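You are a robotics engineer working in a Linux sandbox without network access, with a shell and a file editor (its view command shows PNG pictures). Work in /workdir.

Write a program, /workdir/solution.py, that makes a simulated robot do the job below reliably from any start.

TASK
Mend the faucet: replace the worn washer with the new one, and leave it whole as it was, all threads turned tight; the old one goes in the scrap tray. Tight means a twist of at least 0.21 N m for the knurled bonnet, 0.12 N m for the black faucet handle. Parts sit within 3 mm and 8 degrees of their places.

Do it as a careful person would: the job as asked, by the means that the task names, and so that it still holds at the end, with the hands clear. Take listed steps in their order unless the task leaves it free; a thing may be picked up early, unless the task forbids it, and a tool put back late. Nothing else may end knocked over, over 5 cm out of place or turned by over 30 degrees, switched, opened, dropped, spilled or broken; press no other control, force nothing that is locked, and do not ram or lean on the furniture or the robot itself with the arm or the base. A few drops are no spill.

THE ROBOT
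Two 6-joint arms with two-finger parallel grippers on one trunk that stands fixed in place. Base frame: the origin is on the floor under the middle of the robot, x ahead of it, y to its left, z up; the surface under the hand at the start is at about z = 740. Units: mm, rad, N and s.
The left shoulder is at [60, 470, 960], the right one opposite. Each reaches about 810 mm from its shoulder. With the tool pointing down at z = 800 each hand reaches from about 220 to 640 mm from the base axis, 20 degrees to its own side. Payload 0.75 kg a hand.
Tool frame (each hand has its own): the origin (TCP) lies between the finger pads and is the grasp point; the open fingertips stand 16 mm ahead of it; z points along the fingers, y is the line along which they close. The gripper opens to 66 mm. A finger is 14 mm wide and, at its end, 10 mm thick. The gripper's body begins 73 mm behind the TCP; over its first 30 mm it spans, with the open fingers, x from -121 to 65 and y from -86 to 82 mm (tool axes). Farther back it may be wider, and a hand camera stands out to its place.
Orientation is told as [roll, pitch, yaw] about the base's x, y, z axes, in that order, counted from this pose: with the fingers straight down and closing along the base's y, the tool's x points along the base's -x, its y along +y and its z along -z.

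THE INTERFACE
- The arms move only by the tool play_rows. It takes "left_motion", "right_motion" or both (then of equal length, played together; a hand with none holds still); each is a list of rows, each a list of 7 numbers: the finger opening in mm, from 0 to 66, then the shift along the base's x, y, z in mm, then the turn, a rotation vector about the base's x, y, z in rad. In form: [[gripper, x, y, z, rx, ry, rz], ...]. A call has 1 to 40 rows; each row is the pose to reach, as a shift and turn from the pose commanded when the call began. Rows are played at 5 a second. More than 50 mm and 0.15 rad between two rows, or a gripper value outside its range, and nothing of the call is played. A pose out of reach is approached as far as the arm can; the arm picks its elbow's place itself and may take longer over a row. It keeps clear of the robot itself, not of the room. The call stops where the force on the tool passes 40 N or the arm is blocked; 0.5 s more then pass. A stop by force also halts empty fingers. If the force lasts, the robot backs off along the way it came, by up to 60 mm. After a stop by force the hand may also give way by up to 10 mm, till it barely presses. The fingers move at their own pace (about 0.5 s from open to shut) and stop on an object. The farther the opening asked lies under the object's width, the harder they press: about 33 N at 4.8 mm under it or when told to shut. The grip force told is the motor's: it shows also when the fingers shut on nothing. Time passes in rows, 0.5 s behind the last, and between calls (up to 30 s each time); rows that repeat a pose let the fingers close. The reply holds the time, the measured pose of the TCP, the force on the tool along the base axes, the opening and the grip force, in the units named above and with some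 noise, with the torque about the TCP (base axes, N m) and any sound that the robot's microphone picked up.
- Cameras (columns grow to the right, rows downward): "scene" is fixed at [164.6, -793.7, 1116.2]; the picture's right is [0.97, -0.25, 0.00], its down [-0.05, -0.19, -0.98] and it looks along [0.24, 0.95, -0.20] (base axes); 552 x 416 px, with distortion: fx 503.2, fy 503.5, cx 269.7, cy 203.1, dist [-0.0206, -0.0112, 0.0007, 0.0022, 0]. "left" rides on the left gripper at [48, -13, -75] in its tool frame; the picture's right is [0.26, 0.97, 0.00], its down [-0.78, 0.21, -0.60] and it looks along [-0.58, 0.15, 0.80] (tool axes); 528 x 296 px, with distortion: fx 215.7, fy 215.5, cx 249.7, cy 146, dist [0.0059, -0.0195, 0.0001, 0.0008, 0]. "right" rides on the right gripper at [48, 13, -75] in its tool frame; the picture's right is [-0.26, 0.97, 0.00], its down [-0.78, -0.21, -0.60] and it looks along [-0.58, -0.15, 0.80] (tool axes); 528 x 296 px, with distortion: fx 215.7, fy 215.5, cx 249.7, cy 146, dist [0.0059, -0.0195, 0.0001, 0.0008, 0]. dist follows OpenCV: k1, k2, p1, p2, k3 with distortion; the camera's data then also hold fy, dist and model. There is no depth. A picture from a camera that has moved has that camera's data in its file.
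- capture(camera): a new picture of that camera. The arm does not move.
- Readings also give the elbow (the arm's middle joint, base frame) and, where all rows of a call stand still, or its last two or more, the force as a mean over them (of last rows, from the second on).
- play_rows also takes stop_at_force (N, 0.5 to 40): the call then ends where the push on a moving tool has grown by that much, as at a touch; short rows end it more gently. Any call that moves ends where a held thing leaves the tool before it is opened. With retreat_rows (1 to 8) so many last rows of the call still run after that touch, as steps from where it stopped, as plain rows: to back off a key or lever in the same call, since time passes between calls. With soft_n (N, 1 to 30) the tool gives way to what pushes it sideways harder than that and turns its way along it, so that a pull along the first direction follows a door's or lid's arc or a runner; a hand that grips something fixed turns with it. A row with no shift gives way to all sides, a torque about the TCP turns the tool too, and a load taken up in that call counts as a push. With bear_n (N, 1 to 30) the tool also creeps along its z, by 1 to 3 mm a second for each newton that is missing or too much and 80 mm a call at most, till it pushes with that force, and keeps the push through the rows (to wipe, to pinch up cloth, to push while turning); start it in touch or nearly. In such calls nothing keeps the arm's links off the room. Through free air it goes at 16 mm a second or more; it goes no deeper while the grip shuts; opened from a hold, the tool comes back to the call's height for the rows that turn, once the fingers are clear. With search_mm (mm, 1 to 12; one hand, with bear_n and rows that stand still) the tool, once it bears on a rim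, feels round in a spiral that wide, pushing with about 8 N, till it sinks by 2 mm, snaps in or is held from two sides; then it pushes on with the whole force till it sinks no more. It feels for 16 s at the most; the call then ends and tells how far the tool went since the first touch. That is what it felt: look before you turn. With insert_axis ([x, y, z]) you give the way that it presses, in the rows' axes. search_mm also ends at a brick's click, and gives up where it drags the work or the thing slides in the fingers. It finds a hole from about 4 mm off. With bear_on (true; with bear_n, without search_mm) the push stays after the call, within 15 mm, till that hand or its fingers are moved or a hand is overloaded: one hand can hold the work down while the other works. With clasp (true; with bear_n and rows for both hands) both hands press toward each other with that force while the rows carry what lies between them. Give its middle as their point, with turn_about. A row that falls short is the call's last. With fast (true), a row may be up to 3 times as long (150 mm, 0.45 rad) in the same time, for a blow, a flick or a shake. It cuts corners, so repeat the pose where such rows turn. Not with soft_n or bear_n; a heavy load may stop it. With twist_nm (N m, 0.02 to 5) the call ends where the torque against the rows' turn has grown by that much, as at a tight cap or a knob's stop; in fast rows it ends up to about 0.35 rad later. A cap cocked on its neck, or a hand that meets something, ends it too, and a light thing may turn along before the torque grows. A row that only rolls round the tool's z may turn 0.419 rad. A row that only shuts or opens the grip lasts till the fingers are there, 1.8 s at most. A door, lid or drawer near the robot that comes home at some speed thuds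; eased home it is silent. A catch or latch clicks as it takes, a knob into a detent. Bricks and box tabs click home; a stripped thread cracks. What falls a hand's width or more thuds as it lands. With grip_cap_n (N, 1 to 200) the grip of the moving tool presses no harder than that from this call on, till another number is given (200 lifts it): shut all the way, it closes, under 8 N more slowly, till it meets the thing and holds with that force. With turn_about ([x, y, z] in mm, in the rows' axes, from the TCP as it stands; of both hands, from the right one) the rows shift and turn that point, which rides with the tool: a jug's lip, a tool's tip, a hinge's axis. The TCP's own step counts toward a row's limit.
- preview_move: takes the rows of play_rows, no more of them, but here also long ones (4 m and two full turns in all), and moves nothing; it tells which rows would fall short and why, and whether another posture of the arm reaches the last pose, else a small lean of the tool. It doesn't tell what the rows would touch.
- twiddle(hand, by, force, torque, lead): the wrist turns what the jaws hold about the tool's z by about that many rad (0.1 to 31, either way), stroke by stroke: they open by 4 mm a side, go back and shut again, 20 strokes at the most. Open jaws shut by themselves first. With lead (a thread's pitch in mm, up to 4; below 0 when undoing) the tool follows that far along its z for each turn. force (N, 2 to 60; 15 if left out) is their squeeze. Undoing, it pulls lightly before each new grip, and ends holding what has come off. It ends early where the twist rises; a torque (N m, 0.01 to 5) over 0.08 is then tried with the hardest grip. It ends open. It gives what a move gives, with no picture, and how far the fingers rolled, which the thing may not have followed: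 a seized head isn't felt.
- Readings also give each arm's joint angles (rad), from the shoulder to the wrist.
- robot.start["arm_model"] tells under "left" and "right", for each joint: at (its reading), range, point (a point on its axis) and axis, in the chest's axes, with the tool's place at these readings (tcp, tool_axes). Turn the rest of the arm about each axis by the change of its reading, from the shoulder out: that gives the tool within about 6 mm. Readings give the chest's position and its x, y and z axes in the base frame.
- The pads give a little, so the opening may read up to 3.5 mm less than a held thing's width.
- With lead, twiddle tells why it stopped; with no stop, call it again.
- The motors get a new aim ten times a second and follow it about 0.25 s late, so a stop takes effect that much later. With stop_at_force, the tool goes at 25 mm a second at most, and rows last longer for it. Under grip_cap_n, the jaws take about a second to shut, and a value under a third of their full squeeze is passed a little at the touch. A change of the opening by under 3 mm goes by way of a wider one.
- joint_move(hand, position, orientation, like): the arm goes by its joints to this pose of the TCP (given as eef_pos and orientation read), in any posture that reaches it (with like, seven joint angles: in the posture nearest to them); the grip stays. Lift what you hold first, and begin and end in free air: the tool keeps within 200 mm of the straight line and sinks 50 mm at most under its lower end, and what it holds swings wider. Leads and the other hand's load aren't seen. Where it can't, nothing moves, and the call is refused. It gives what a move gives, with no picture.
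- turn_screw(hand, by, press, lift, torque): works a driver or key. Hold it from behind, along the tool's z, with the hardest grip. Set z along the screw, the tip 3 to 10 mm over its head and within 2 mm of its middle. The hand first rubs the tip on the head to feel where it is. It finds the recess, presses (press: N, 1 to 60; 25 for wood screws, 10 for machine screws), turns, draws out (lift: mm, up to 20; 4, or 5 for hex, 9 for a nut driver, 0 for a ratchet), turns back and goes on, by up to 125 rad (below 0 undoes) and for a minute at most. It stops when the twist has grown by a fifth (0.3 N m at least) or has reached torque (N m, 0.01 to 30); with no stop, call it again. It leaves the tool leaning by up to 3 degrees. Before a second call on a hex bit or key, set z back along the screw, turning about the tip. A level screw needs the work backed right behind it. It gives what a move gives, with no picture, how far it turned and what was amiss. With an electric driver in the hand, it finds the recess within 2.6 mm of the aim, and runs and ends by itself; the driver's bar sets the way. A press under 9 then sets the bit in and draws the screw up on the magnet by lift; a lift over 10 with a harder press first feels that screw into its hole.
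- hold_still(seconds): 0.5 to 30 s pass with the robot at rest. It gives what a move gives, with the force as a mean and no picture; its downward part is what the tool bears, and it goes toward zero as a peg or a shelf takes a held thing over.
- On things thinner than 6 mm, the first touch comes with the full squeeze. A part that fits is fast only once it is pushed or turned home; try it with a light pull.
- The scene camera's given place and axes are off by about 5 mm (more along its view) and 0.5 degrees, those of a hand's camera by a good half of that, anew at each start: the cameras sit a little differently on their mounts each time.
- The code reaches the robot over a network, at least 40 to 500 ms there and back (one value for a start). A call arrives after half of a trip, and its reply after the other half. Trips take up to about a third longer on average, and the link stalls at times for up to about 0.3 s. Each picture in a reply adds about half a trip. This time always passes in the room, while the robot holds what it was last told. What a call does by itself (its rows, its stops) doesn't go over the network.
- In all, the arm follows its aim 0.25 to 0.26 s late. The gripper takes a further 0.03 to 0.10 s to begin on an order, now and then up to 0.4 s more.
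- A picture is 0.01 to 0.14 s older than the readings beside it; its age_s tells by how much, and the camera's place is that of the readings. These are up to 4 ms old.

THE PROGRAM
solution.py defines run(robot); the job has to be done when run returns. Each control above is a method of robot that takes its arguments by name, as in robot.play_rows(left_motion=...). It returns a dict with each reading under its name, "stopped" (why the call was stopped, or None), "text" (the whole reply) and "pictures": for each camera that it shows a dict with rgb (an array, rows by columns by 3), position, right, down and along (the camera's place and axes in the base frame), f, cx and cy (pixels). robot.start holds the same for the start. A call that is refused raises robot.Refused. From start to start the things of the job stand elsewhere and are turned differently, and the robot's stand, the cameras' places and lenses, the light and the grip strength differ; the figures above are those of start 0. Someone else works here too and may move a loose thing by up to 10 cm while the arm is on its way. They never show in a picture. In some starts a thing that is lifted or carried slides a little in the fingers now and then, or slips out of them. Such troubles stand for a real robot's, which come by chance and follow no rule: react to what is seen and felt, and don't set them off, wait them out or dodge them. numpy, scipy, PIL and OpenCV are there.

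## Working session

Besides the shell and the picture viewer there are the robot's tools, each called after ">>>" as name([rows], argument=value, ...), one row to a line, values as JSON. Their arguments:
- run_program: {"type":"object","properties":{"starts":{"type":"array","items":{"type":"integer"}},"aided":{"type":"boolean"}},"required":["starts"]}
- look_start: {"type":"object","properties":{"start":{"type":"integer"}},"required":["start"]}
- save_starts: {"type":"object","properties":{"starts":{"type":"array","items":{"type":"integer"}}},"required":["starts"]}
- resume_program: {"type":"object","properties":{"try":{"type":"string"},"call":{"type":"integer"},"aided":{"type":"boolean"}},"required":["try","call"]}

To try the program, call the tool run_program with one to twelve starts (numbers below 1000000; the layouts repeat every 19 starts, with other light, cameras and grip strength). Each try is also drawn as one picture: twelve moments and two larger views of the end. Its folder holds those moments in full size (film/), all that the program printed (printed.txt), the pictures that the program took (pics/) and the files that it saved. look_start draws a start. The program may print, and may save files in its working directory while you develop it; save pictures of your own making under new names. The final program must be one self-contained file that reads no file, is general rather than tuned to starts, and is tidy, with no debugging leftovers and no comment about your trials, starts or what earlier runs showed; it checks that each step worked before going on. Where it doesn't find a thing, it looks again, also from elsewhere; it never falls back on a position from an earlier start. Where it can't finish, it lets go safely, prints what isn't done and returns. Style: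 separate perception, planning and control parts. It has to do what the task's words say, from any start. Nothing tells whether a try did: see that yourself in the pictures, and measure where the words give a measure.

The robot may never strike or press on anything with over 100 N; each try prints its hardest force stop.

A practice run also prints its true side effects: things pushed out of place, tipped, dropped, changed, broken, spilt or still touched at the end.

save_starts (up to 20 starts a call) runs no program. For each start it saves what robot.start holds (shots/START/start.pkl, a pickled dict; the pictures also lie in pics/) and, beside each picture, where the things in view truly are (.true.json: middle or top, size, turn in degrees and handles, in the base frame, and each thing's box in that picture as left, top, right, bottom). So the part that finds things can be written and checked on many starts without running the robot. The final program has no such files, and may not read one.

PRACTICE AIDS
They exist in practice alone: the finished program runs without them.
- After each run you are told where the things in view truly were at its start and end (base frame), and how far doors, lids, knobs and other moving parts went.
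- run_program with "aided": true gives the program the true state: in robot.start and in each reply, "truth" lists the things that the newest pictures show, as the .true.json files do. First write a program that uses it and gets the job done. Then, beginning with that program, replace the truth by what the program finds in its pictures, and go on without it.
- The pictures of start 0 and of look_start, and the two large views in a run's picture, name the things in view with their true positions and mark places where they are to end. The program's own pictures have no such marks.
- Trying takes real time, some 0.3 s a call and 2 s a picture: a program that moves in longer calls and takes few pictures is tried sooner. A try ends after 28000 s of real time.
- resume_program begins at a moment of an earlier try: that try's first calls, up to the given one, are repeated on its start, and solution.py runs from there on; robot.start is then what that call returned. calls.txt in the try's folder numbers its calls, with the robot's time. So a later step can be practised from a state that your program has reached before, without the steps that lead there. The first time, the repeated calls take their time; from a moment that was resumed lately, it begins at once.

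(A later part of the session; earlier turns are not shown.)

```bash
cd /workdir && ls && wc -l src/*.py && cat src/10_geometry.py src/20_shapes.py src/25_parts.py
```

```text
ba0.py
build.py
common.py
dev.py
dev_load.py
devbase.py
dims.json
dims.py
ed.py
edge0.py
ev.py
fit0.py
fits.pkl
fric.py
held.py
kin0.py
lg.sh
lib.py
lib_ctx2.py
mont.py
off.py
old_parts.py
pics
plot.py
pv.py
runs
shots
solution.py
src
src_ctx2
src_ctx4a
start0
t1.py
t10.py
t11.py
t12.py
t13.py
t14.py
t15.py
t16.py
t17.py
t18.py
t19.py
t2.py
t20.py
t21.py
t22.py
t23.py
t24.py
t25.py
t26.py
t27.py
t3.py
t4.py
t5.py
t6.py
t7.py
t8.py
t9.py
v
views0.pkl
views1.pkl
x0.py
x1.py
x2.py
x3.py
x4.py
  190 src/10_geometry.py
  177 src/20_shapes.py
  113 src/25_parts.py
  308 src/30_vision.py
  138 src/40_finding.py
  183 src/50_control.py
  210 src/60_planning.py
  338 src/70_skills.py
 1657 total
"""Mend a beer faucet: take off handle and bonnet, change the washer, screw all tight again.

The arms' readings are several degrees off and their joints stick, so the program first
calibrates a hand against the faucet's known shape, then does every grasp and insertion
from fresh pictures, with a servo that learns each joint's dead band.

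Parts of the file: geometry, shapes, perception, control, planning, the job.
Units: mm, rad, N and s, in the base frame unless something else is said.
"""
from dataclasses import dataclass
from functools import cached_property
from itertools import chain, islice, product

import cv2
import numpy as np
from scipy.spatial import ConvexHull

# =====================================================================================
# Geometry
# =====================================================================================

X, Y, Z = np.eye(3)
TOOL_DOWN = np.diag([-1.0, 1.0, -1.0])  # the tool's axes at roll = pitch = yaw = 0


class Trouble(Exception):
    """A step has not worked."""


class Slipped(Trouble):
    """What a hand held has left its fingers."""


def unit(vector):
    return vector / (np.linalg.norm(vector, axis=-1, keepdims=True) + 1e-12)


def length(vector):
    return float(np.linalg.norm(vector))


def turn(vector):
    """The rotation matrix of a rotation vector."""
    return cv2.Rodrigues(np.asarray(vector, float))[0]


def turn_vector(matrix):
    """The rotation vector of a rotation matrix."""
    sine = 0.5 * np.array([matrix[2, 1] - matrix[1, 2], matrix[0, 2] - matrix[2, 0], matrix[1, 0] - matrix[0, 1]])
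    angle = np.arctan2(length(sine), 0.5 * (np.trace(matrix) - 1))
    return unit(sine) * angle if angle < 3 else cv2.Rodrigues(matrix)[0].ravel()


def wrap(angle):
    return (angle + np.pi) % (2 * np.pi) - np.pi


class Pose:
    """A place p and the axes R (as columns) of one frame in another."""

    def __init__(self, p=(0, 0, 0), R=np.eye(3)):
        self.p = np.array(p, float)
        self.R = np.array(R, float)

    def __matmul__(self, other):
        return Pose(self.p + self.R @ other.p, self.R @ other.R)

    def inverse(self):
        return Pose(-self.R.T @ self.p, self.R.T)

    def out(self, points):
        """Points of this frame, told in the outer one."""
        return np.asarray(points, float) @ self.R.T + self.p

    def into(self, points):
        """Points of the outer frame, told in this one."""
        return (np.asarray(points, float) - self.p) @ self.R

    def shifted(self, shift):
        return Pose(self.p + shift, self.R)

    def nudged(self, step):
        """Shifted by step[:3] and turned about its own origin by step[3:], in the outer axes."""
        return Pose(self.p + step[:3], turn(step[3:]) @ self.R)

    def step_to(self, other):
        return np.r_[other.p - self.p, turn_vector(other.R @ self.R.T)]

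    @property
    def tilt(self):
        """The angle between its z and the outer z."""
        return float(np.arccos(np.clip(self.R[2, 2], -1, 1)))

    @property
    def yaw(self):
        return float(np.arctan2(self.R[1, 0], self.R[0, 0]))


def upright(place, yaw=0.0):
    return Pose(place, turn(yaw * Z))


def tool_pose(place, yaw=0.0, lean=0.0):
    """The tool pointing down, its camera looking toward yaw; lean swings the fingers that way too."""
    return Pose(place, turn(yaw * Z) @ turn(-lean * Y) @ TOOL_DOWN)


class Arm:
    """An arm's chain of six joints, with the errors of its readings as far as they are known."""

    JOINTS = [0, 1, 3, 4, 5, 6]  # the readings hold a seventh joint that does not move
    OFFSET_SPREAD = [0.015, 0.015, 0.02, 0.05, 0.05, 0.06]
    MOUNT_SPREAD = [3.5, 3.5, 3.5, 0.006, 0.006, 0.006]

    def __init__(self, model, chest, camera):
        self.points = chest.out(np.array(model["point"])[self.JOINTS])
        self.axes = unit(np.array(model["axis"])[self.JOINTS] @ chest.R.T)
        self.home = np.array(model["at"])[self.JOINTS]
        self.limits = np.array(model["range"])[self.JOINTS]
        self.tool = chest @ Pose(model["tcp"], nearest_rotation(np.array(model["tool_axes"]).T))
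        self.shoulder, elbow, wrist = self.points[[1, 2, 4]]
        self.upper, self.fore = length(elbow - self.shoulder), length(wrist - elbow)
        self.wrist = self.tool.into(wrist)
        self.told_mount = self.tool.inverse() @ camera
        self.errors = np.zeros(12)  # six joint offsets, then the camera's shift and turn on the tool
        self.spread = np.r_[self.OFFSET_SPREAD, self.MOUNT_SPREAD]

    @property
    def mount(self):
        return self.told_mount.nudged(self.errors[6:])

    def chain(self, angles):
        """The tool's pose at these joint angles, and its shift and turn per radian of each joint."""
        R, shift = np.eye(3), np.zeros(3)
        axes, points = np.empty((6, 3)), np.empty((6, 3))
        for k, (axis, point, angle) in enumerate(zip(self.axes, self.points, angles - self.home)):
            axes[k], points[k] = R @ axis, R @ point + shift
            R = R @ turn(axis * angle)
            shift = points[k] - R @ point
        tool = Pose(shift, R) @ self.tool
        return tool, np.c_[np.cross(axes, tool.p - points), axes].T

    def solve(self, pose, seed):
        """The joint angles next to seed at which the chain ends in pose; None if there are none."""
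        angles = np.array(seed, float)
        for _ in range(40):
            tool, rates = self.chain(angles)
            miss = tool.step_to(pose)
            if length(miss[:3]) < 0.01 and length(miss[3:]) < 1e-4:
                return angles
            step = np.linalg.solve(rates, miss)
            angles += step * min(1.0, 0.3 / np.abs(step).max())
        return None

    def true_pose(self, angles):
        return self.chain(angles + self.errors[:6])[0]

    def stretch(self, pose):
        """How far the wrist is from the shoulder with the tool at pose, less the most that it can be."""
        return length(pose.out(self.wrist) - self.shoulder) - self.upper - self.fore

    def angles_for(self, pose, seed=None):
        """The readings at which the tool truly is at pose, elbow up; None where it does not reach."""
        if self.stretch(pose) > -1.0:
            return None
        angles = self.solve(pose, self.seed(pose) if seed is None else seed + self.errors[:6])
        if angles is None:
            return None
        angles -= self.errors[:6]
        inside = np.all((angles > self.limits[:, 0] + 0.05) & (angles < self.limits[:, 1] - 0.05))
        return angles if inside and angles[4] > 0.2 else None

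    def bearing(self, place):
        """The direction from the shoulder to a place, seen from above."""
        return float(np.arctan2(*(place - self.shoulder)[1::-1]))

    def seed(self, pose):
        """Rough joint angles for a pose: the home posture, swung round to it."""
        swing = wrap(self.bearing(pose.out(self.wrist)) - self.bearing(self.points[4]))
        roll = wrap(Pose(R=pose.R @ TOOL_DOWN).yaw - Pose(R=self.tool.R @ TOOL_DOWN).yaw - swing)
        angles = self.home + [swing * np.sign(self.axes[0, 2]), 0, 0, 0, -0.4, roll * np.sign(self.axes[5, 2])]
        angles[5] = wrap(angles[5])
        return angles


def nearest_rotation(matrix):
    left, _, right = np.linalg.svd(matrix)
    return left @ right


# =====================================================================================
# Shapes
# =====================================================================================
# A solid can hide points from an eye and give its outline as points, tangents and outward
# directions. Its "look" tells how the outline shows: DARK or BRIGHT against what lies
# behind it, EITHER, or None where the solid only hides other things.

DARK, BRIGHT, EITHER = 1, -1, 0
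SKIN = 0.3  # a solid hides only what lies this far behind its surface
SURFACE_MM = 7.0  # spacing of the points that stand for a solid's surface


def spaced(start, end, step):
    count = max(1, int(round(length(end - start) / step)))
    return start + ((np.arange(count) + 0.5) / count)[:, None] * (end - start)


def gathered(pieces):
    """Join (points, tangents, outward) pieces, in which a single direction stands for all points."""
    if not pieces:
        return np.zeros((3, 0, 3))
    return [np.concatenate([np.broadcast_to(piece[k], piece[0].shape) for piece in pieces]) for k in range(3)]


class Hull:
    """The convex hull of some corners."""

    def __init__(self, corners, look=None):
        self.corners, self.look = np.array(corners, float), look
        self.middle = self.corners.mean(0)
        hull = ConvexHull(self.corners)
        self.planes, self.triangles = hull.equations, self.corners[hull.simplices]
        self.edges = [(*np.sort(np.delete(hull.simplices[face], k)), face, other)
                      for face, others in enumerate(hull.neighbors)
                      for k, other in enumerate(others)
                      if face < other and self.planes[face, :3] @ self.planes[other, :3] < 0.9999]
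        self.edges.sort()

    def hides(self, eye, points):
        start = self.planes[:, :3] @ eye + self.planes[:, 3] + SKIN
        rate = (points - eye) @ self.planes[:, :3].T + 1e-12
        cross = -start / rate
        return np.where(rate < 0, cross, 0).max(1, initial=0) < np.where(rate > 0, cross, 1).min(1, initial=1)

    def outline(self, eye, step):
        facing = self.planes[:, :3] @ eye + self.planes[:, 3] > 0
        return gathered([(spaced(self.corners[a], self.corners[b], step), unit(self.corners[b] - self.corners[a]),
                          self.planes[face, :3] + self.planes[other, :3])
                         for a, b, face, other in self.edges if facing[face] != facing[other]])

    @cached_property
    def surface(self):
        lines = [spaced(start, start + (c - b) * length(start - a) / length(b - a), SURFACE_MM)
                 for a, b, c in self.triangles for start in spaced(a, b, SURFACE_MM)]
        return np.concatenate([self.corners] + lines)


def box(low, high, look=None):
    return Hull([(x, y, z) for x in (low[0], high[0]) for y in (low[1], high[1]) for z in (low[2], high[2])], look)


class Lathe:
    """A convex turned shape: (radius, height) pairs along the z of a frame.

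    The outline of an end that is joined to another solid is left out. With creases, the
    rings show also where they lie in front of the shape.
    """

    def __init__(self, profile, look=None, frame=Pose(), joined=(), creases=False):
        self.profile, self.look, self.frame = np.array(profile, float), look, frame
        self.joined, self.creases = joined, creases
        self.middle = frame.out(self.profile[:, 1].mean() * Z)
        slopes = np.diff(self.profile, axis=0)
        self.normals = unit(np.r_[[(0, -1)], np.c_[slopes[:, 1], -slopes[:, 0]], [(0, 1)]])

    def hides(self, eye, points):
        eye = self.frame.into(eye)
        ray = self.frame.into(points) - eye + 1e-9
        hidden = np.zeros(len(ray), bool)
        bottom, top = self.profile[0, 1] + SKIN, self.profile[-1, 1] - SKIN
        for (r0, h0), (r1, h1) in zip(self.profile[:-1], self.profile[1:]):
            ends = np.clip((np.array([[max(h0, bottom)], [min(h1, top)]]) - eye[2]) / ray[:, 2], 0, 1)
            near, far = ends.min(0), ends.max(0)
            flare = (r1 - r0) / (h1 - h0)
            radius = r0 - SKIN + flare * (eye[2] - h0)
            a = ray[:, 0] ** 2 + ray[:, 1] ** 2 - (flare * ray[:, 2]) ** 2 + 1e-12
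            b = ray[:, :2] @ eye[:2] - radius * flare * ray[:, 2]
            along = np.array([near, far, np.clip(-b / a, near, far)])
            hidden |= (far > near) & ((a * along ** 2 + 2 * b * along).min(0) + eye[:2] @ eye[:2] < radius ** 2)
        return hidden

    def outline(self, eye, step):
        eye = self.frame.into(eye)
        bearing, pieces = np.arctan2(eye[1], eye[0]), []
        for k, (radius, height) in enumerate(self.profile):
            if k in self.joined:
                continue
            radial = circle(radius, step)
            points = radius * radial + height * Z
            below, above = [normal[0] * radial + normal[1] * Z for normal in self.normals[k:k + 2]]
            facing = [((eye - points) * normals).sum(1) > 0 for normals in (below, above)]
            edge = facing[0] | facing[1] if self.creases else facing[0] ^ facing[1]
            pieces.append((points[edge], np.cross(Z, radial[edge]), (below + above)[edge]))
        for (r0, h0), (r1, h1), normal in zip(self.profile[:-1], self.profile[1:], self.normals[1:]):
            cosine = (r0 - (eye[2] - h0) * normal[1] / normal[0]) / (length(eye[:2]) + 1e-9)
            for side in (-1, 1) if abs(cosine) < 1 else ():
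                radial = turn((bearing + side * np.arccos(cosine)) * Z)[:, 0]
                start, end = r0 * radial + h0 * Z, r1 * radial + h1 * Z
                pieces.append((spaced(start, end, step), unit(end - start), normal[0] * radial + normal[1] * Z))
        points, tangents, outward = gathered(pieces)
        return self.frame.out(points), tangents @ self.frame.R.T, outward @ self.frame.R.T

    @cached_property
    def surface(self):
        between = [spaced(a, b, SURFACE_MM) for a, b in zip(self.profile, self.profile[1:])]
        rings = [radius * circle(radius, SURFACE_MM) + height * Z for radius, height in np.vstack([self.profile] + between)]
        return self.frame.out(np.concatenate(rings))


class Ring(Lathe):
    """A turned shape with a hole through it, which is narrowest at two (radius, height) rims."""

    def __init__(self, profile, rims, frame):
        super().__init__(profile, EITHER, frame, creases=True)
        self.rims = rims

    def hides(self, eye, points):
        start, ends = self.frame.into(eye), self.frame.into(points)
        through = np.ones(len(points), bool)
        for radius, height in self.rims:
            along = np.clip((height - start[2]) / (ends[:, 2:] - start[2] + 1e-9), 0, 1)
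            through &= np.linalg.norm((start + along * (ends - start))[:, :2], axis=1) < radius + SKIN
        return super().hides(eye, points) & ~through

    def outline(self, eye, step):
        rims = [(circle(radius, step) @ self.frame.R.T, radius, self.frame.out(height * Z)) for radius, height in self.rims]
        return gathered([super().outline(eye, step)] +
                        [(middle + radius * radial, np.cross(self.frame.R[:, 2], radial), -radial)
                         for radial, radius, middle in rims])


def circle(radius, step):
    angles = np.linspace(0, 2 * np.pi, max(8, int(2 * np.pi * radius / step)), endpoint=False)
    return np.c_[np.cos(angles), np.sin(angles), np.zeros_like(angles)]


class Marking:
    """A line that shows in pictures, but has no bulk."""

    surface = np.zeros((0, 3))

    def hides(self, eye, points):
        return np.zeros(len(points), bool)


class Edge(Marking):
    """A stretch, from one share to another, of the straight edge between two corners."""

    def __init__(self, start, end, outward, look, shares=(0, 1)):
        self.start, self.end = (np.array(start) + share * np.subtract(end, start) for share in shares)
        self.middle, self.outward, self.look = (self.start + self.end) / 2, np.array(outward, float), look

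    def outline(self, eye, step):
        return gathered([(spaced(self.start, self.end, step), unit(self.end - self.start), self.outward)])


class Rim(Marking):
    """A circle on a level face, such as a hole's mouth; look is that of its inside."""

    def __init__(self, radius, middle, look):
        self.radius, self.middle, self.look = radius, np.array(middle, float), look

    def outline(self, eye, step):
        radial = circle(self.radius, step)
        return gathered([(self.middle + self.radius * radial, np.cross(Z, radial), radial)] * int(eye[2] > self.middle[2]))


# The faucet's frame has its origin on the table under the stem, and x from the spout to the
# back.

LEVEL_AXIS = Pose((0, 0, 85), turn(np.pi / 2 * Y))
TABLE_Z, STEM_TOP = 740.0, 156.0
STAND = [
    box((0, -50, 0), (100, 50, 4), DARK),  # the plate
    box((59, -30, 3), (70, 30, 119), DARK),  # the upright
    *[Rim(3.7, (x, y, 5), BRIGHT) for x in (10, 90) for y in (-40, 40)],  # screws
    Lathe([(12, -15), (12, 35.6)], EITHER, LEVEL_AXIS, joined=(0, 1)),  # the body
    Lathe([(16, 35.6), (16, 47.6)], EITHER, LEVEL_AXIS, joined=(1,)),  # the collar
    Lathe([(15, 47.6), (24, 57), (24, 59)], EITHER, LEVEL_AXIS, joined=(0,)),  # the flange
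    Lathe([(10.8, 70), (10.8, 106.5)], EITHER, LEVEL_AXIS, joined=(0,)),  # the shank
    Hull([(x, y, z) for y in (-7, 7) for x, z in [(-47, 40), (-33, 36), (-36, 78), (-15, 90), (-15, 72)]]),  # the spout
    Lathe([(10.5, 85), (10.5, 112)]),  # the neck
    Lathe([(4.1, 112), (4.1, STEM_TOP)], EITHER, joined=(0,)),  # the stem
]
LEAFLET_NEAREST, LEAFLET_HEIGHT = 135.0, 280.0
WORKPLACE = np.array([(-240, -295), (LEAFLET_NEAREST, 345)])  # the corners of the table's part where things are sought
TRUNK_FRONT, TRUNK_TOP = 142.0, 890.0  # of the robot's own beam, in the base frame
FINGERTIP = 16.0  # how far the fingertips stand ahead of the TCP

# Tints are mixes of the logarithms of red, green and blue, in which a thing stands out from the wooden table.
BRIGHTNESS, GREYNESS, REDNESS = (1 / 3, 1 / 3, 1 / 3), (-1.6, 1.2, 0.4), (1.0, -1.0, 0.0)
# Colours, as the ranges by which tints exceed those of the wood.
STEEL = {GREYNESS: (0.2, 0.95), REDNESS: (-0.38, -0.04)}
BLACK, BROWN, RED = {BRIGHTNESS: (-4, -0.55)}, {BRIGHTNESS: (-2, -0.1), GREYNESS: (-0.6, 0.35)}, {REDNESS: (0.4, 4)}


def handle_solids(z=0.0):
    frame = Pose(z * Z)
    return [Lathe([(11.5, -68), (11.5, -50.3)], EITHER, frame),  # the brass ferrule
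            Lathe([(10.6, -50), (13.8, 0)], DARK, frame, joined=(1,)),
            Lathe([(13.7, -1.5), (13.8, 0), (13, 3.2), (8, 7)], EITHER, frame, joined=(0,))]  # the glossy top


def bonnet_solids(z=0.0):
    return [Ring([(14.65, -9.75), (14.5, 6.9), (13.8, 9.75)], [(11.8, -9.75), (5.3, 9.3)], Pose(z * Z))]


def washer_solids():
    return [Ring([(10.2, -4), (9.9, 4)], [(4.6, -2.5), (5.1, 2.9)], Pose())]


@dataclass(eq=False)
class Kind:
    """A kind of loose thing."""

    name: str
    solids: list
    face: list  # the outline by which it is sought
    tint: tuple  # the tint in which it has that outline
    colour: dict
    patch: np.ndarray  # points at which it has that colour
    rests: list  # the poses that it can have at a place on the table


@dataclass(eq=False)
class Part(Kind):
    """A part of the faucet. Its frame has its origin on its axis, where the fingers pinch it."""

    foot: float  # how far its foot is under its origin
    seat: float  # the height of its foot on the faucet
    grip: float  # the height of the TCP over its foot
    width: float  # the opening that the fingers read on it
    thread: float = 0.0  # how far it rises as it is screwed off
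    twist: float = 0.0  # the torque with which it is tightened

    @property
    def height(self):
        return self.foot + max(solid.surface[:, 2].max(initial=0) for solid in self.solids)

    @property
    def seated(self):
        return Pose((self.seat + self.foot) * Z)


def turned_round(count, period):
    return [upright((0, 0, 0), period * k / count) for k in range(count)]


TRAY_WALLS = [box((side * 51, -41, 0), (side * 54, 41, 22), EITHER) for side in (-1, 1)] + [
    box((-54, side * 38, 0), (54, side * 41, 22), EITHER) for side in (-1, 1)]
TRAY = Kind("scrap tray", TRAY_WALLS, [box((-54, -41, 0), (54, 41, 22), BRIGHT)], REDNESS, RED,
            30 * circle(30, 6) + 10 * Z, turned_round(14, np.pi))
HANDLE = Part("handle", handle_solids(), [Lathe([(10.6, -50), (13.8, 0), (10, 6)], DARK)], BRIGHTNESS, BLACK,
              5 * circle(5, 2) - 25 * Z, [Pose(68 * Z)], foot=68, seat=140, grip=35, width=26.4, thread=4.7, twist=0.2)
BONNET = Part("bonnet", bonnet_solids(), [Rim(14.2, 9.75 * Z, BRIGHT)], GREYNESS, STEEL, 10 * circle(10, 2) + 9.75 * Z,
              [Pose(9.75 * Z)], foot=9.75, seat=104, grip=17, width=28.3, thread=3.8, twist=0.32)
WORN_WASHER = Part("worn washer", washer_solids(), [Lathe([(10, -4), (10, 4)], DARK)], BRIGHTNESS, BROWN,
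                   7.5 * circle(7.5, 2) + 4 * Z, [Pose(4 * Z)], foot=4, seat=112, grip=17, width=18.5)
NEW_WASHER = Part("new washer", washer_solids(), [Lathe([(10, -4), (10, 4)], BRIGHT)], GREYNESS, STEEL,
                  WORN_WASHER.patch, [Pose(4 * Z), Pose(16 * Z)], foot=4, seat=112, grip=16.5, width=18.5)
WHOLE_FAUCET = STAND + bonnet_solids(BONNET.seated.p[2]) + handle_solids(HANDLE.seated.p[2])


def finger_solids(opening):
    """Both fingers in the tool's frame, with those of their edges that show well to the hand's camera."""
    solids = []
    for side in (-1, 1):
        def placed(corners):
            return (np.array(corners) + opening / 2 * Y) * [1, side, 1]

        near_tip, far_tip = tip = placed([(9.2, 0.55, 15.3), (-0.3, -0.06, 13.5)])
        near_waist, far_waist, _ = waist = placed([(16.05, 16.7, -20), (-12.4, 3.36, -20), (18.5, 1, -20)])
        root = placed([(-19, 3, -45), (-13, 2, -55), (30, 5, -50), (26, 22, -48), (-8, 18, -55)])
        drum = placed([(x, y, z) for y in (9, 50) for x, z in [(30, -50), (38, -63), (30, -72), (-15, -72), (-13, -55)]])
        solids += [Hull(np.r_[tip, waist]), Hull(np.r_[waist, root]), Hull(drum),
                   Edge(near_tip, near_waist, (1, side, 1), DARK, (0.08, 0.8)), Edge(near_tip, far_tip, Z, DARK),
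                   Edge(far_tip, far_waist, (-1, -side, 0), DARK, (0.1, 1))]
    return solids
```

```bash
cd /workdir && cat src/50_control.py src/60_planning.py
```

```text
# =====================================================================================
# Control
# =====================================================================================

WIDE_OPEN = 66.0
ROW_MM, ROW_RAD, MOST_ROWS = 48.0, 0.14, 40  # the limits of play_rows
MISS_WEIGHTS = np.array([1, 1, 0.4, 50, 50, 10])  # what counts in a pose: the place across, and the tilt


class DeadBands:
    """Where each joint sticks: it rests within band of its command plus centre. Both are learnt as it moves."""

    SCATTER = 0.002  # how far a joint that slips ends from where it was expected

    def __init__(self):
        self.centre = np.array([0.0, 0.013, 0.007, 0.0, 0.0, 0.0])
        self.band = np.array([0.003, 0.013, 0.008, 0.003, 0.004, 0.002])
        self.doubt = np.array([np.diag([0.002 + 0.2 * band, 0.0005 + 0.15 * band]) ** 2 for band in self.band])

    def command(self, angles, ways=0):
        """The command that drags the joints to angles in these directions; with none, it leaves them at ease there."""
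        return angles - self.centre + ways * self.band

    def learn(self, goal, reached, ways, travel):
        for k in np.flatnonzero(ways):
            doubt = self.doubt[k] + np.diag([0.0005 + 0.004 * travel, 0.0003]) ** 2
            miss, weights = np.clip(reached[k] - goal[k], -0.012, 0.012), np.array([1.0, -ways[k]])
            gain = doubt @ weights / (weights @ doubt @ weights + self.SCATTER ** 2)
            self.centre[k] += gain[0] * miss
            self.band[k] = np.clip(self.band[k] + gain[1] * miss, 0.001, 0.04)
            self.doubt[k] = doubt - np.outer(gain, weights @ doubt)


class Hand:
    """One arm with its gripper and camera. Poses given to it and by it are true ones, not readings."""

    def __init__(self, robot, side):
        self.robot, self.side = robot, side
        start = robot.start
        chest = Pose(start["chest position"], np.array(start["chest axes"]).T)
        self.arm = Arm(start["arm_model"][side], chest, picture_pose(start["pictures"][side]))
        self.bands = DeadBands()
        self.read(start)
        self.grip = WIDE_OPEN
        self.part = self.load = None  # the part that it carries, and that part's body
        self.anchor()

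    def read(self, reply):
        roll, pitch, yaw = reply[f"{self.side}_orientation"]
        self.read_pose = Pose(reply[f"{self.side}_eef_pos"], turn(yaw * Z) @ turn(pitch * Y) @ turn(roll * X) @ TOOL_DOWN)
        told = np.array(reply[f"{self.side}_joint angles"])[Arm.JOINTS]
        solved = self.arm.solve(self.read_pose, told)
        self.angles = told if solved is None else solved
        self.opening = reply[f"{self.side}_gripper_width"]
        self.squeeze = reply[f"{self.side}_finger_force"]
        self.reply = reply

    @property
    def pose(self):
        return self.arm.true_pose(self.angles)

    def anchor(self):
        """Command the pose that the tool has, so that it is known what later rows count from."""
        self.aim = self.arm.chain(self.bands.command(self.angles))[0]
        axes = self.aim.R @ TOOL_DOWN
        orientation = [np.arctan2(axes[2, 1], axes[2, 2]), -np.arcsin(axes[2, 0]), np.arctan2(axes[1, 0], axes[0, 0])]
        self.read(self.robot.joint_move(hand=self.side, position=self.aim.p.tolist(),
                                        orientation=[float(angle) for angle in orientation],
                                        like=np.insert(self.angles, 2, 0).tolist()))

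    def look(self, bodies):
        picture = self.robot.capture(camera=self.side)["pictures"][self.side]
        return Shot(picture, bodies + [self.load] * bool(self.load), self.arm, self.angles, self.opening)

    def send(self, steps, **options):
        """Play rows of steps from the present aim; False if that was stopped."""
        rows = [[self.grip, *np.asarray(step, float).tolist()] for step in steps]
        self.read(self.robot.play_rows(**{f"{self.side}_motion": rows}, **options))
        self.aim = self.aim.nudged(np.asarray(steps[-1], float))
        return not self.reply["stopped"] and "out of reach" not in self.reply["text"]

    def play(self, commands):
        """Send the joints through these commands, a row for each or more."""
        aims, last = [], self.aim
        for command in commands:
            step = last.step_to(self.arm.chain(command)[0])
            count = int(max(length(step[:3]) / ROW_MM, length(step[3:]) / ROW_RAD)) + 1
            aims += [last.nudged(step * (k + 1) / count) for k in range(count)]
            last = aims[-1]
        while aims:
            steps = [self.aim.step_to(aim) for aim in aims[:MOST_ROWS]]
            count = next((k for k, step in enumerate(steps) if length(step[3:]) > 2.5), MOST_ROWS)
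            stopped, aims = not self.send(steps[:count]), aims[count:]
            if stopped:
                self.anchor()
            if self.load and self.opening < 10:
                raise Slipped(f"the {self.part.name} has slipped out of the fingers")
            if stopped:
                raise Trouble(f"the {self.side} hand has been stopped on its way")

    def follow(self, path, free=True, ease=True):
        """Drag the joints along a path of angles, then leave them at ease. Only free moves teach the bands."""
        before, reached, ways, commands = self.angles, self.angles, np.zeros(6), []
        for angles in path:
            moving = np.abs(angles - reached) > 0.00025
            ways, reached = np.where(moving, np.sign(angles - reached), ways), np.where(moving, angles, reached)
            commands.append(self.bands.command(angles, ways))
        self.play(commands + [commands[-1]] * 2 + [self.bands.command(path[-1])] * ease)
        if free:
            self.bands.learn(path[-1], self.angles, ways, np.abs(path[-1] - before)[1:3].max())

    def angles_for(self, pose):
        angles = self.arm.angles_for(pose, self.angles)
        if angles is None:
            raise Trouble(f"the {self.side} hand does not reach {pose.p.round()}")
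        return angles

    def glide(self, pose, pace=12.0, **options):
        """Go to a pose on a straight line, by pace mm a row."""
        start, step = self.pose, self.pose.step_to(pose)
        count = int(max(length(step[:3]), 200 * length(step[3:])) / pace) + 1
        self.follow([self.angles_for(start.nudged(step * (k + 1) / count)) for k in range(count)], **options)

    def miss(self, pose):
        return length(MISS_WEIGHTS * self.pose.step_to(pose))

    def correct(self, pose):
        """Step toward a nearby pose with those joints only whose move gains more than its scatter loses."""
        tool, rates = self.arm.chain(self.angles + self.arm.errors[:6])
        miss, rates = MISS_WEIGHTS * tool.step_to(pose), MISS_WEIGHTS[:, None] * rates
        options = []
        for choice in range(1, 64):
            chosen = rates * (choice >> np.arange(6) & 1)
            change = np.linalg.pinv(chosen) @ miss
            options.append((length(miss - rates @ change) ** 2 + length(0.7 * DeadBands.SCATTER * chosen) ** 2, change))
        self.follow([self.angles + min(options, key=lambda option: option[0])[1]])

    def settle(self, pose, tolerance=0.8, tries=10):
        """Go to a nearby pose in free air, and correct until the tool is within tolerance of it."""
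        for attempt in range(tries):
            if self.miss(pose) < tolerance * (1 + attempt / tries):
                break
            if self.miss(pose) < 6:
                self.correct(pose)
            else:
                self.glide(pose)

    def sink(self, goal, step=4.0):
        """Go down over a pose step by step, till it is reached or the way is barred; how far above it that is."""
        while True:
            above = self.pose.p[2] - goal.p[2]
            self.glide(goal.shifted(max(above - step, 0) * Z), free=False)
            left = self.pose.p[2] - goal.p[2]
            if left < 1.0 or above - left < 0.3 * step:
                return left

    def set_grip(self, opening):
        self.grip = float(np.clip(opening, 0, WIDE_OPEN))
        self.send([np.zeros(6)] * 2)

    def let_go(self, opening):
        self.part = self.load = None
        self.set_grip(opening)

    def roll(self, by, pace=0.4, **options):
        """Turn the tool about its own axis, anticlockwise as seen from behind it; False if that was stopped."""
        count = int(abs(by) / pace) + 1
        return self.send([np.r_[0, 0, 0, -by * (k + 1) / count * self.aim.R[:, 2]] for k in range(count)], **options)

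    @property
    def yaw(self):
        return Pose(R=self.pose.R @ TOOL_DOWN).yaw

    @property
    def wound(self):
        """How far the last joint is turned from its middle, anticlockwise as seen from behind the tool."""
        return -self.angles[5] * np.sign(self.arm.axes[5] @ self.arm.tool.R[:, 2])

    @property
    def twist(self):
        return float(np.array(self.reply[f"{self.side}_torque"]) @ self.read_pose.R[:, 2])


# =====================================================================================
# Planning
# =====================================================================================

PICK_SLACK, STEM_SLACK = 24.0, 14.0  # how much wider than a part the fingers open on the table, and on the faucet


def gripper_boxes(opening):
    """Boxes round the gripper in the tool's frame, as pairs of a low and a high corner."""
    half = opening / 2
    finger = np.array([[(-7, half, -20), (8, half + 10, 16)], [(-13, half, -50), (30, half + 20, -20)],
                       [(-15, half, -73), (38, half + 50, -50)]])
    body = [[(-121, -86, -103), (65, 86, -73)], [(-125, -90, -160), (90, 90, -103)], [(-60, -60, -260), (60, 60, -160)]]
    return np.concatenate([finger, np.sort(finger * [1, -1, 1], axis=1), body])


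class Room:
    """What stands in the hands' way: the table, the faucet, the loose things, the leaflet, and the robot's beam."""

    def __init__(self, faucet):
        self.faucet, self.things = faucet, {}

    def bodies(self, without=()):
        return [self.faucet] + [body for kind, body in self.things.items() if kind not in without]

    def on_stem(self, height):
        """The place on the stem's axis at this height over the table."""
        return self.faucet.pose.out(height * Z)

    def hides(self, eye, place, without=()):
        return any(solid.hides(body.pose.into(eye), body.pose.into([place]))[0]
                   for body in self.bodies(without) for solid in body.solids)

    def gauge(self, opening, load=None, without=(), low=False):
        """A function that tells how near the gripper and its load come to anything; if low, they may touch the table."""
        points = np.concatenate([body.surface for body in self.bodies(without)])
        boxes = gripper_boxes(opening)
        if load:
            boxes = np.concatenate([boxes, [[load.surface.min(0), load.surface.max(0)]]])
        corners = np.array([(x, y, z) for pair in boxes for x in pair[:, 0] for y in pair[:, 1] for z in pair[:, 2]])
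        above_fingers = corners[:, 2] < -60
        middles, halves = boxes.mean(1)[:, None], np.diff(boxes, axis=1) / 2

        def clearance(pose):
            beyond = np.maximum(np.abs(pose.into(points) - middles) - halves, 0)
            places = pose.out(corners)
            ahead, aside, up = self.faucet.pose.into(places).T
            trunk = np.maximum(places[:, 0] - TRUNK_FRONT, places[:, 2] - TRUNK_TOP)
            leaflet = np.maximum(LEAFLET_NEAREST + 0.33 * up - 0.12 * np.abs(aside) - ahead, up - LEAFLET_HEIGHT)
            table = up[above_fingers] - 15 if low else up
            return min(np.sqrt((beyond ** 2).sum(-1).min()), leaflet.min(), trunk.min(), table.min())

        return clearance


def swing(start, goal, pace=0.05):
    """The joint angles, row by row, of a move that turns all joints evenly."""
    count = int(np.abs((goal - start) * [1, 1, 1, 0.6, 0.6, 0.45]).max() / pace) + 1
    return [start + (goal - start) * (k + 1) / count for k in range(count)]


def route(arm, start, goal, clearance, margin):
    """A path of joint angles from start to goal that keeps margin from everything, as far as its ends do."""
    ends = [arm.true_pose(start), arm.true_pose(goal)]
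    gaps = [min(margin, clearance(end)) - 1 for end in ends]

    def clear(a, b):
        return all(clearance(pose) >= min(gap + 0.2 * length(pose.p - end.p) for gap, end in zip(gaps, ends)) or
                   clearance(pose) >= margin for pose in map(arm.true_pose, swing(a, b, 0.015)))

    def stopovers(end, seed):
        inward = unit((arm.shoulder - end.p) * [1, 1, 0])
        shifts = [up * Z + back * way for up in (0, 40, 90, 160, 240) for back in (0, 60, 130)
                  for way in (inward, unit(end.R[:, 0] * [1, 1, 0]))]
        found = (arm.angles_for(end.shifted(shift), seed) for shift in np.unique(np.round(shifts), axis=0))
        return [angles for angles in found if angles is not None and clear(seed, angles)]

    if clear(start, goal):
        return swing(start, goal)
    firsts, seconds = stopovers(ends[0], start), stopovers(ends[1], goal)
    ways = [(start, first, second, goal) for first in firsts for second in seconds]
    for way in sorted(ways, key=lambda way: np.abs(np.diff(way, axis=0)[:, :3]).sum()):
        if clear(way[1], way[2]):
            return swing(way[0], way[1]) + swing(way[1], way[2]) + swing(way[2], way[3])
    raise Trouble("there is no free way for the hand")


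def viewpoint(arm, target, distance, yaw, lean=0.0, roll=0.0, raised=0.15):
    """The tool's pose at which its camera has target at this distance, raised so far above the picture's middle."""
    axes = tool_pose((0, 0, 0), yaw, lean).R @ turn(roll * X)
    sight = arm.mount.out(distance * unit(np.array([0, -raised, 1])))
    return Pose(target - axes @ sight, axes)


def views(arm, room, kind, target, distance, clearance, leans=(0, -0.2, 0.2, 0.4, 0.6, 0.8)):
    """Poses, the best first and each from another side, from which a hand's camera sees a thing at target."""
    sides = []
    for factor, lean, side in product((1, 1.3, 1.7), leans, (0, 0.6, -0.6, 1.2, -1.2)):
        pose = viewpoint(arm, target, factor * distance, arm.bearing(target) + side, lean, raised=0.3)
        if side not in sides and arm.angles_for(pose) is not None and clearance(pose) > 25:
            if not room.hides((pose @ arm.mount).p, target + 25 * Z, without=[kind]):
                sides.append(side)
                yield pose


YAWS = np.array([0, 1, -1, 2, -2, 3, -3, 4, -4, 5, -5, 6, -6]) * 0.4  # turns of the tool from the arm's bearing


def grasp_pose(part, pose, yaw, lean):
    """Where the tool grips a part that stands at pose, with the fingertips no lower than its foot."""
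    tool = tool_pose(pose.p, yaw, lean)
    tool = tool.shifted((part.foot - part.grip) * tool.R[:, 2])
    lowest = tool.p[2] - FINGERTIP * np.cos(lean) - 6 * abs(np.sin(lean))
    return tool.shifted(max(0, pose.p[2] - part.foot - lowest) * Z)


def hover_pose(part, grasp):
    """The pose behind a grasp from which the part is in plain sight, with the fingers clear over it."""
    return grasp.shifted(-max(40, part.height - part.grip + FINGERTIP + 20) * grasp.R[:, 2])


def holding_pose(load, place, yaw):
    """The tool's pose at which its load stands upright with its origin at place."""
    axes = tool_pose(place, yaw).R
    axis = axes @ load.pose.R[:, 2]
    axes = turn(unit(np.cross(axis, Z)) * np.arccos(np.clip(axis[2], -1, 1))) @ axes
    return Pose(place - axes @ load.pose.p, axes)


def cheapest(arm, options, clearance, least=6.0):
    """Of (cost, poses, choice) options that the arm can take, the (cost, choice) that is best; nearness costs too."""
    best = (np.inf, None)
    for cost, poses, choice in sorted(options, key=lambda option: option[0]):
        if cost >= best[0]:
            break
        if max(map(arm.stretch, poses)) < -4 and (gap := min(map(clearance, poses))) > least:
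            cost += 0.02 * max(0, 22 - gap)
            if cost < best[0] and all(arm.angles_for(pose) is not None for pose in poses):
                best = (cost, choice)
    return best


def plan_grasp(arm, room, part):
    """The cost of the best grasp of a part on the table, and its yaw and lean."""
    pose, options = room.things[part].pose, []
    for side, lean in product(YAWS, (0, 0.1, -0.1, 0.2, -0.2, 0.3, -0.3, 0.4, 0.5, 0.6)):
        grasp = grasp_pose(part, pose, arm.bearing(pose.p) + side, lean)
        options.append((abs(lean) + 0.05 * abs(side), (grasp, hover_pose(part, grasp)), (arm.bearing(pose.p) + side, lean)))
    return cheapest(arm, options, room.gauge(part.width + PICK_SLACK, without=[part], low=True))


def plan_setting(arm, room, part, load, place):
    """The yaw with which the tool best sets its load down at a place."""
    options = []
    for side in YAWS:
        pose = holding_pose(load, place + part.foot * Z, arm.bearing(place) + side)
        options.append((0.05 * abs(side), (pose.shifted(-12 * Z), pose.shifted(50 * Z)), arm.bearing(place) + side))
    return cheapest(arm, options, room.gauge(part.width + PICK_SLACK, low=True))[1]


def gate_pose(arm, room, pose, load):
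    """The pose over this one at which fingers and load clear the stem's top, and amply so if the arm reaches."""
    lowest = pose.out(load.surface)[:, 2].min() if load else pose.p[2] - FINGERTIP
    gates = [pose.shifted((room.on_stem(STEM_TOP + gap)[2] - lowest) * Z) for gap in ((18, 14, 10, 7) if load else (5,))]
    return next((gate for gate in gates if arm.stretch(gate) < -10), gates[-1])


def beside(arm, gate):
    """The pose from which a gate is entered, and to which it is left: a little higher, and nearer to the shoulder."""
    return gate.shifted(55 * unit((arm.shoulder - gate.p) * [1, 1, 0]) + 14 * Z)


def plan_insertion(arm, room, part, load):
    """The yaw with which the tool best slips its load over the stem."""
    options = []
    for side in YAWS:
        yaw = arm.bearing(room.faucet.pose.p) + side
        gate = gate_pose(arm, room, holding_pose(load, room.on_stem(part.seat + part.foot), yaw), load)
        options.append((0.05 * abs(side) + 0.01 * max(0, arm.stretch(gate) + 25), (gate, beside(arm, gate)), yaw))
    return cheapest(arm, options, room.gauge(part.width + STEM_SLACK))[1]


def plan_drop(arm, room, load):
    """The tool's pose at which its load is low in the tray, as near to the tray's middle as can be."""
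    tray, options = room.things[TRAY].pose, []
    for x, y, side, lean in product((0, 12, -12, 24, -24), (0, 12, -12), YAWS, (0, 0.2, -0.2, 0.4, -0.4, 0.6, 0.8)):
        place = tray.out((x, y, 14 + 8 * abs(lean)))
        pose = tool_pose(place, arm.bearing(place) + side, lean)
        pose = pose.shifted(-pose.R @ load.pose.p)
        options.append((0.015 * np.hypot(x, y) + 0.5 * abs(lean) + 0.05 * abs(side), (pose, pose.shifted(50 * Z)), pose))
    return cheapest(arm, options, room.gauge(WORN_WASHER.width + STEM_SLACK, low=True))[1]


def parking_places(arms, room, part):
    """Places on the table that these arms reach well, the roomiest first, and each well apart from those before it."""
    faucet = room.faucet.pose
    places = faucet.out([(x, y, 0) for x in range(-175, 1, 15) for y in range(-210, 211, 15)])
    places = places[[place[0] > TRUNK_FRONT + 110 and all(length((place - arm.shoulder)[:2]) < 560 for arm in arms)
                     for place in places]]
    gaps = np.full(len(places), 100.0)
    for kind, body in [(None, room.faucet), *room.things.items()]:
        if kind is not part:
            gap = np.linalg.norm(places[:, None, :2] - body.surface[::3, :2], axis=2).min(1)
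            gaps = np.minimum(gaps, gap + (15 if kind in (TRAY, BONNET) else 0))
    between_hands = np.abs(places[:, 1]) < 70  # kept free for handing over, if there is a choice
    order, offered = np.argsort(0.1 * np.linalg.norm(places - faucet.p, axis=1) + 15 * between_hands - gaps), []
    for place in places[order][gaps[order] > 55]:
        if all(length(place - other) > 40 for other in offered):
            offered.append(place)
            yield place
```

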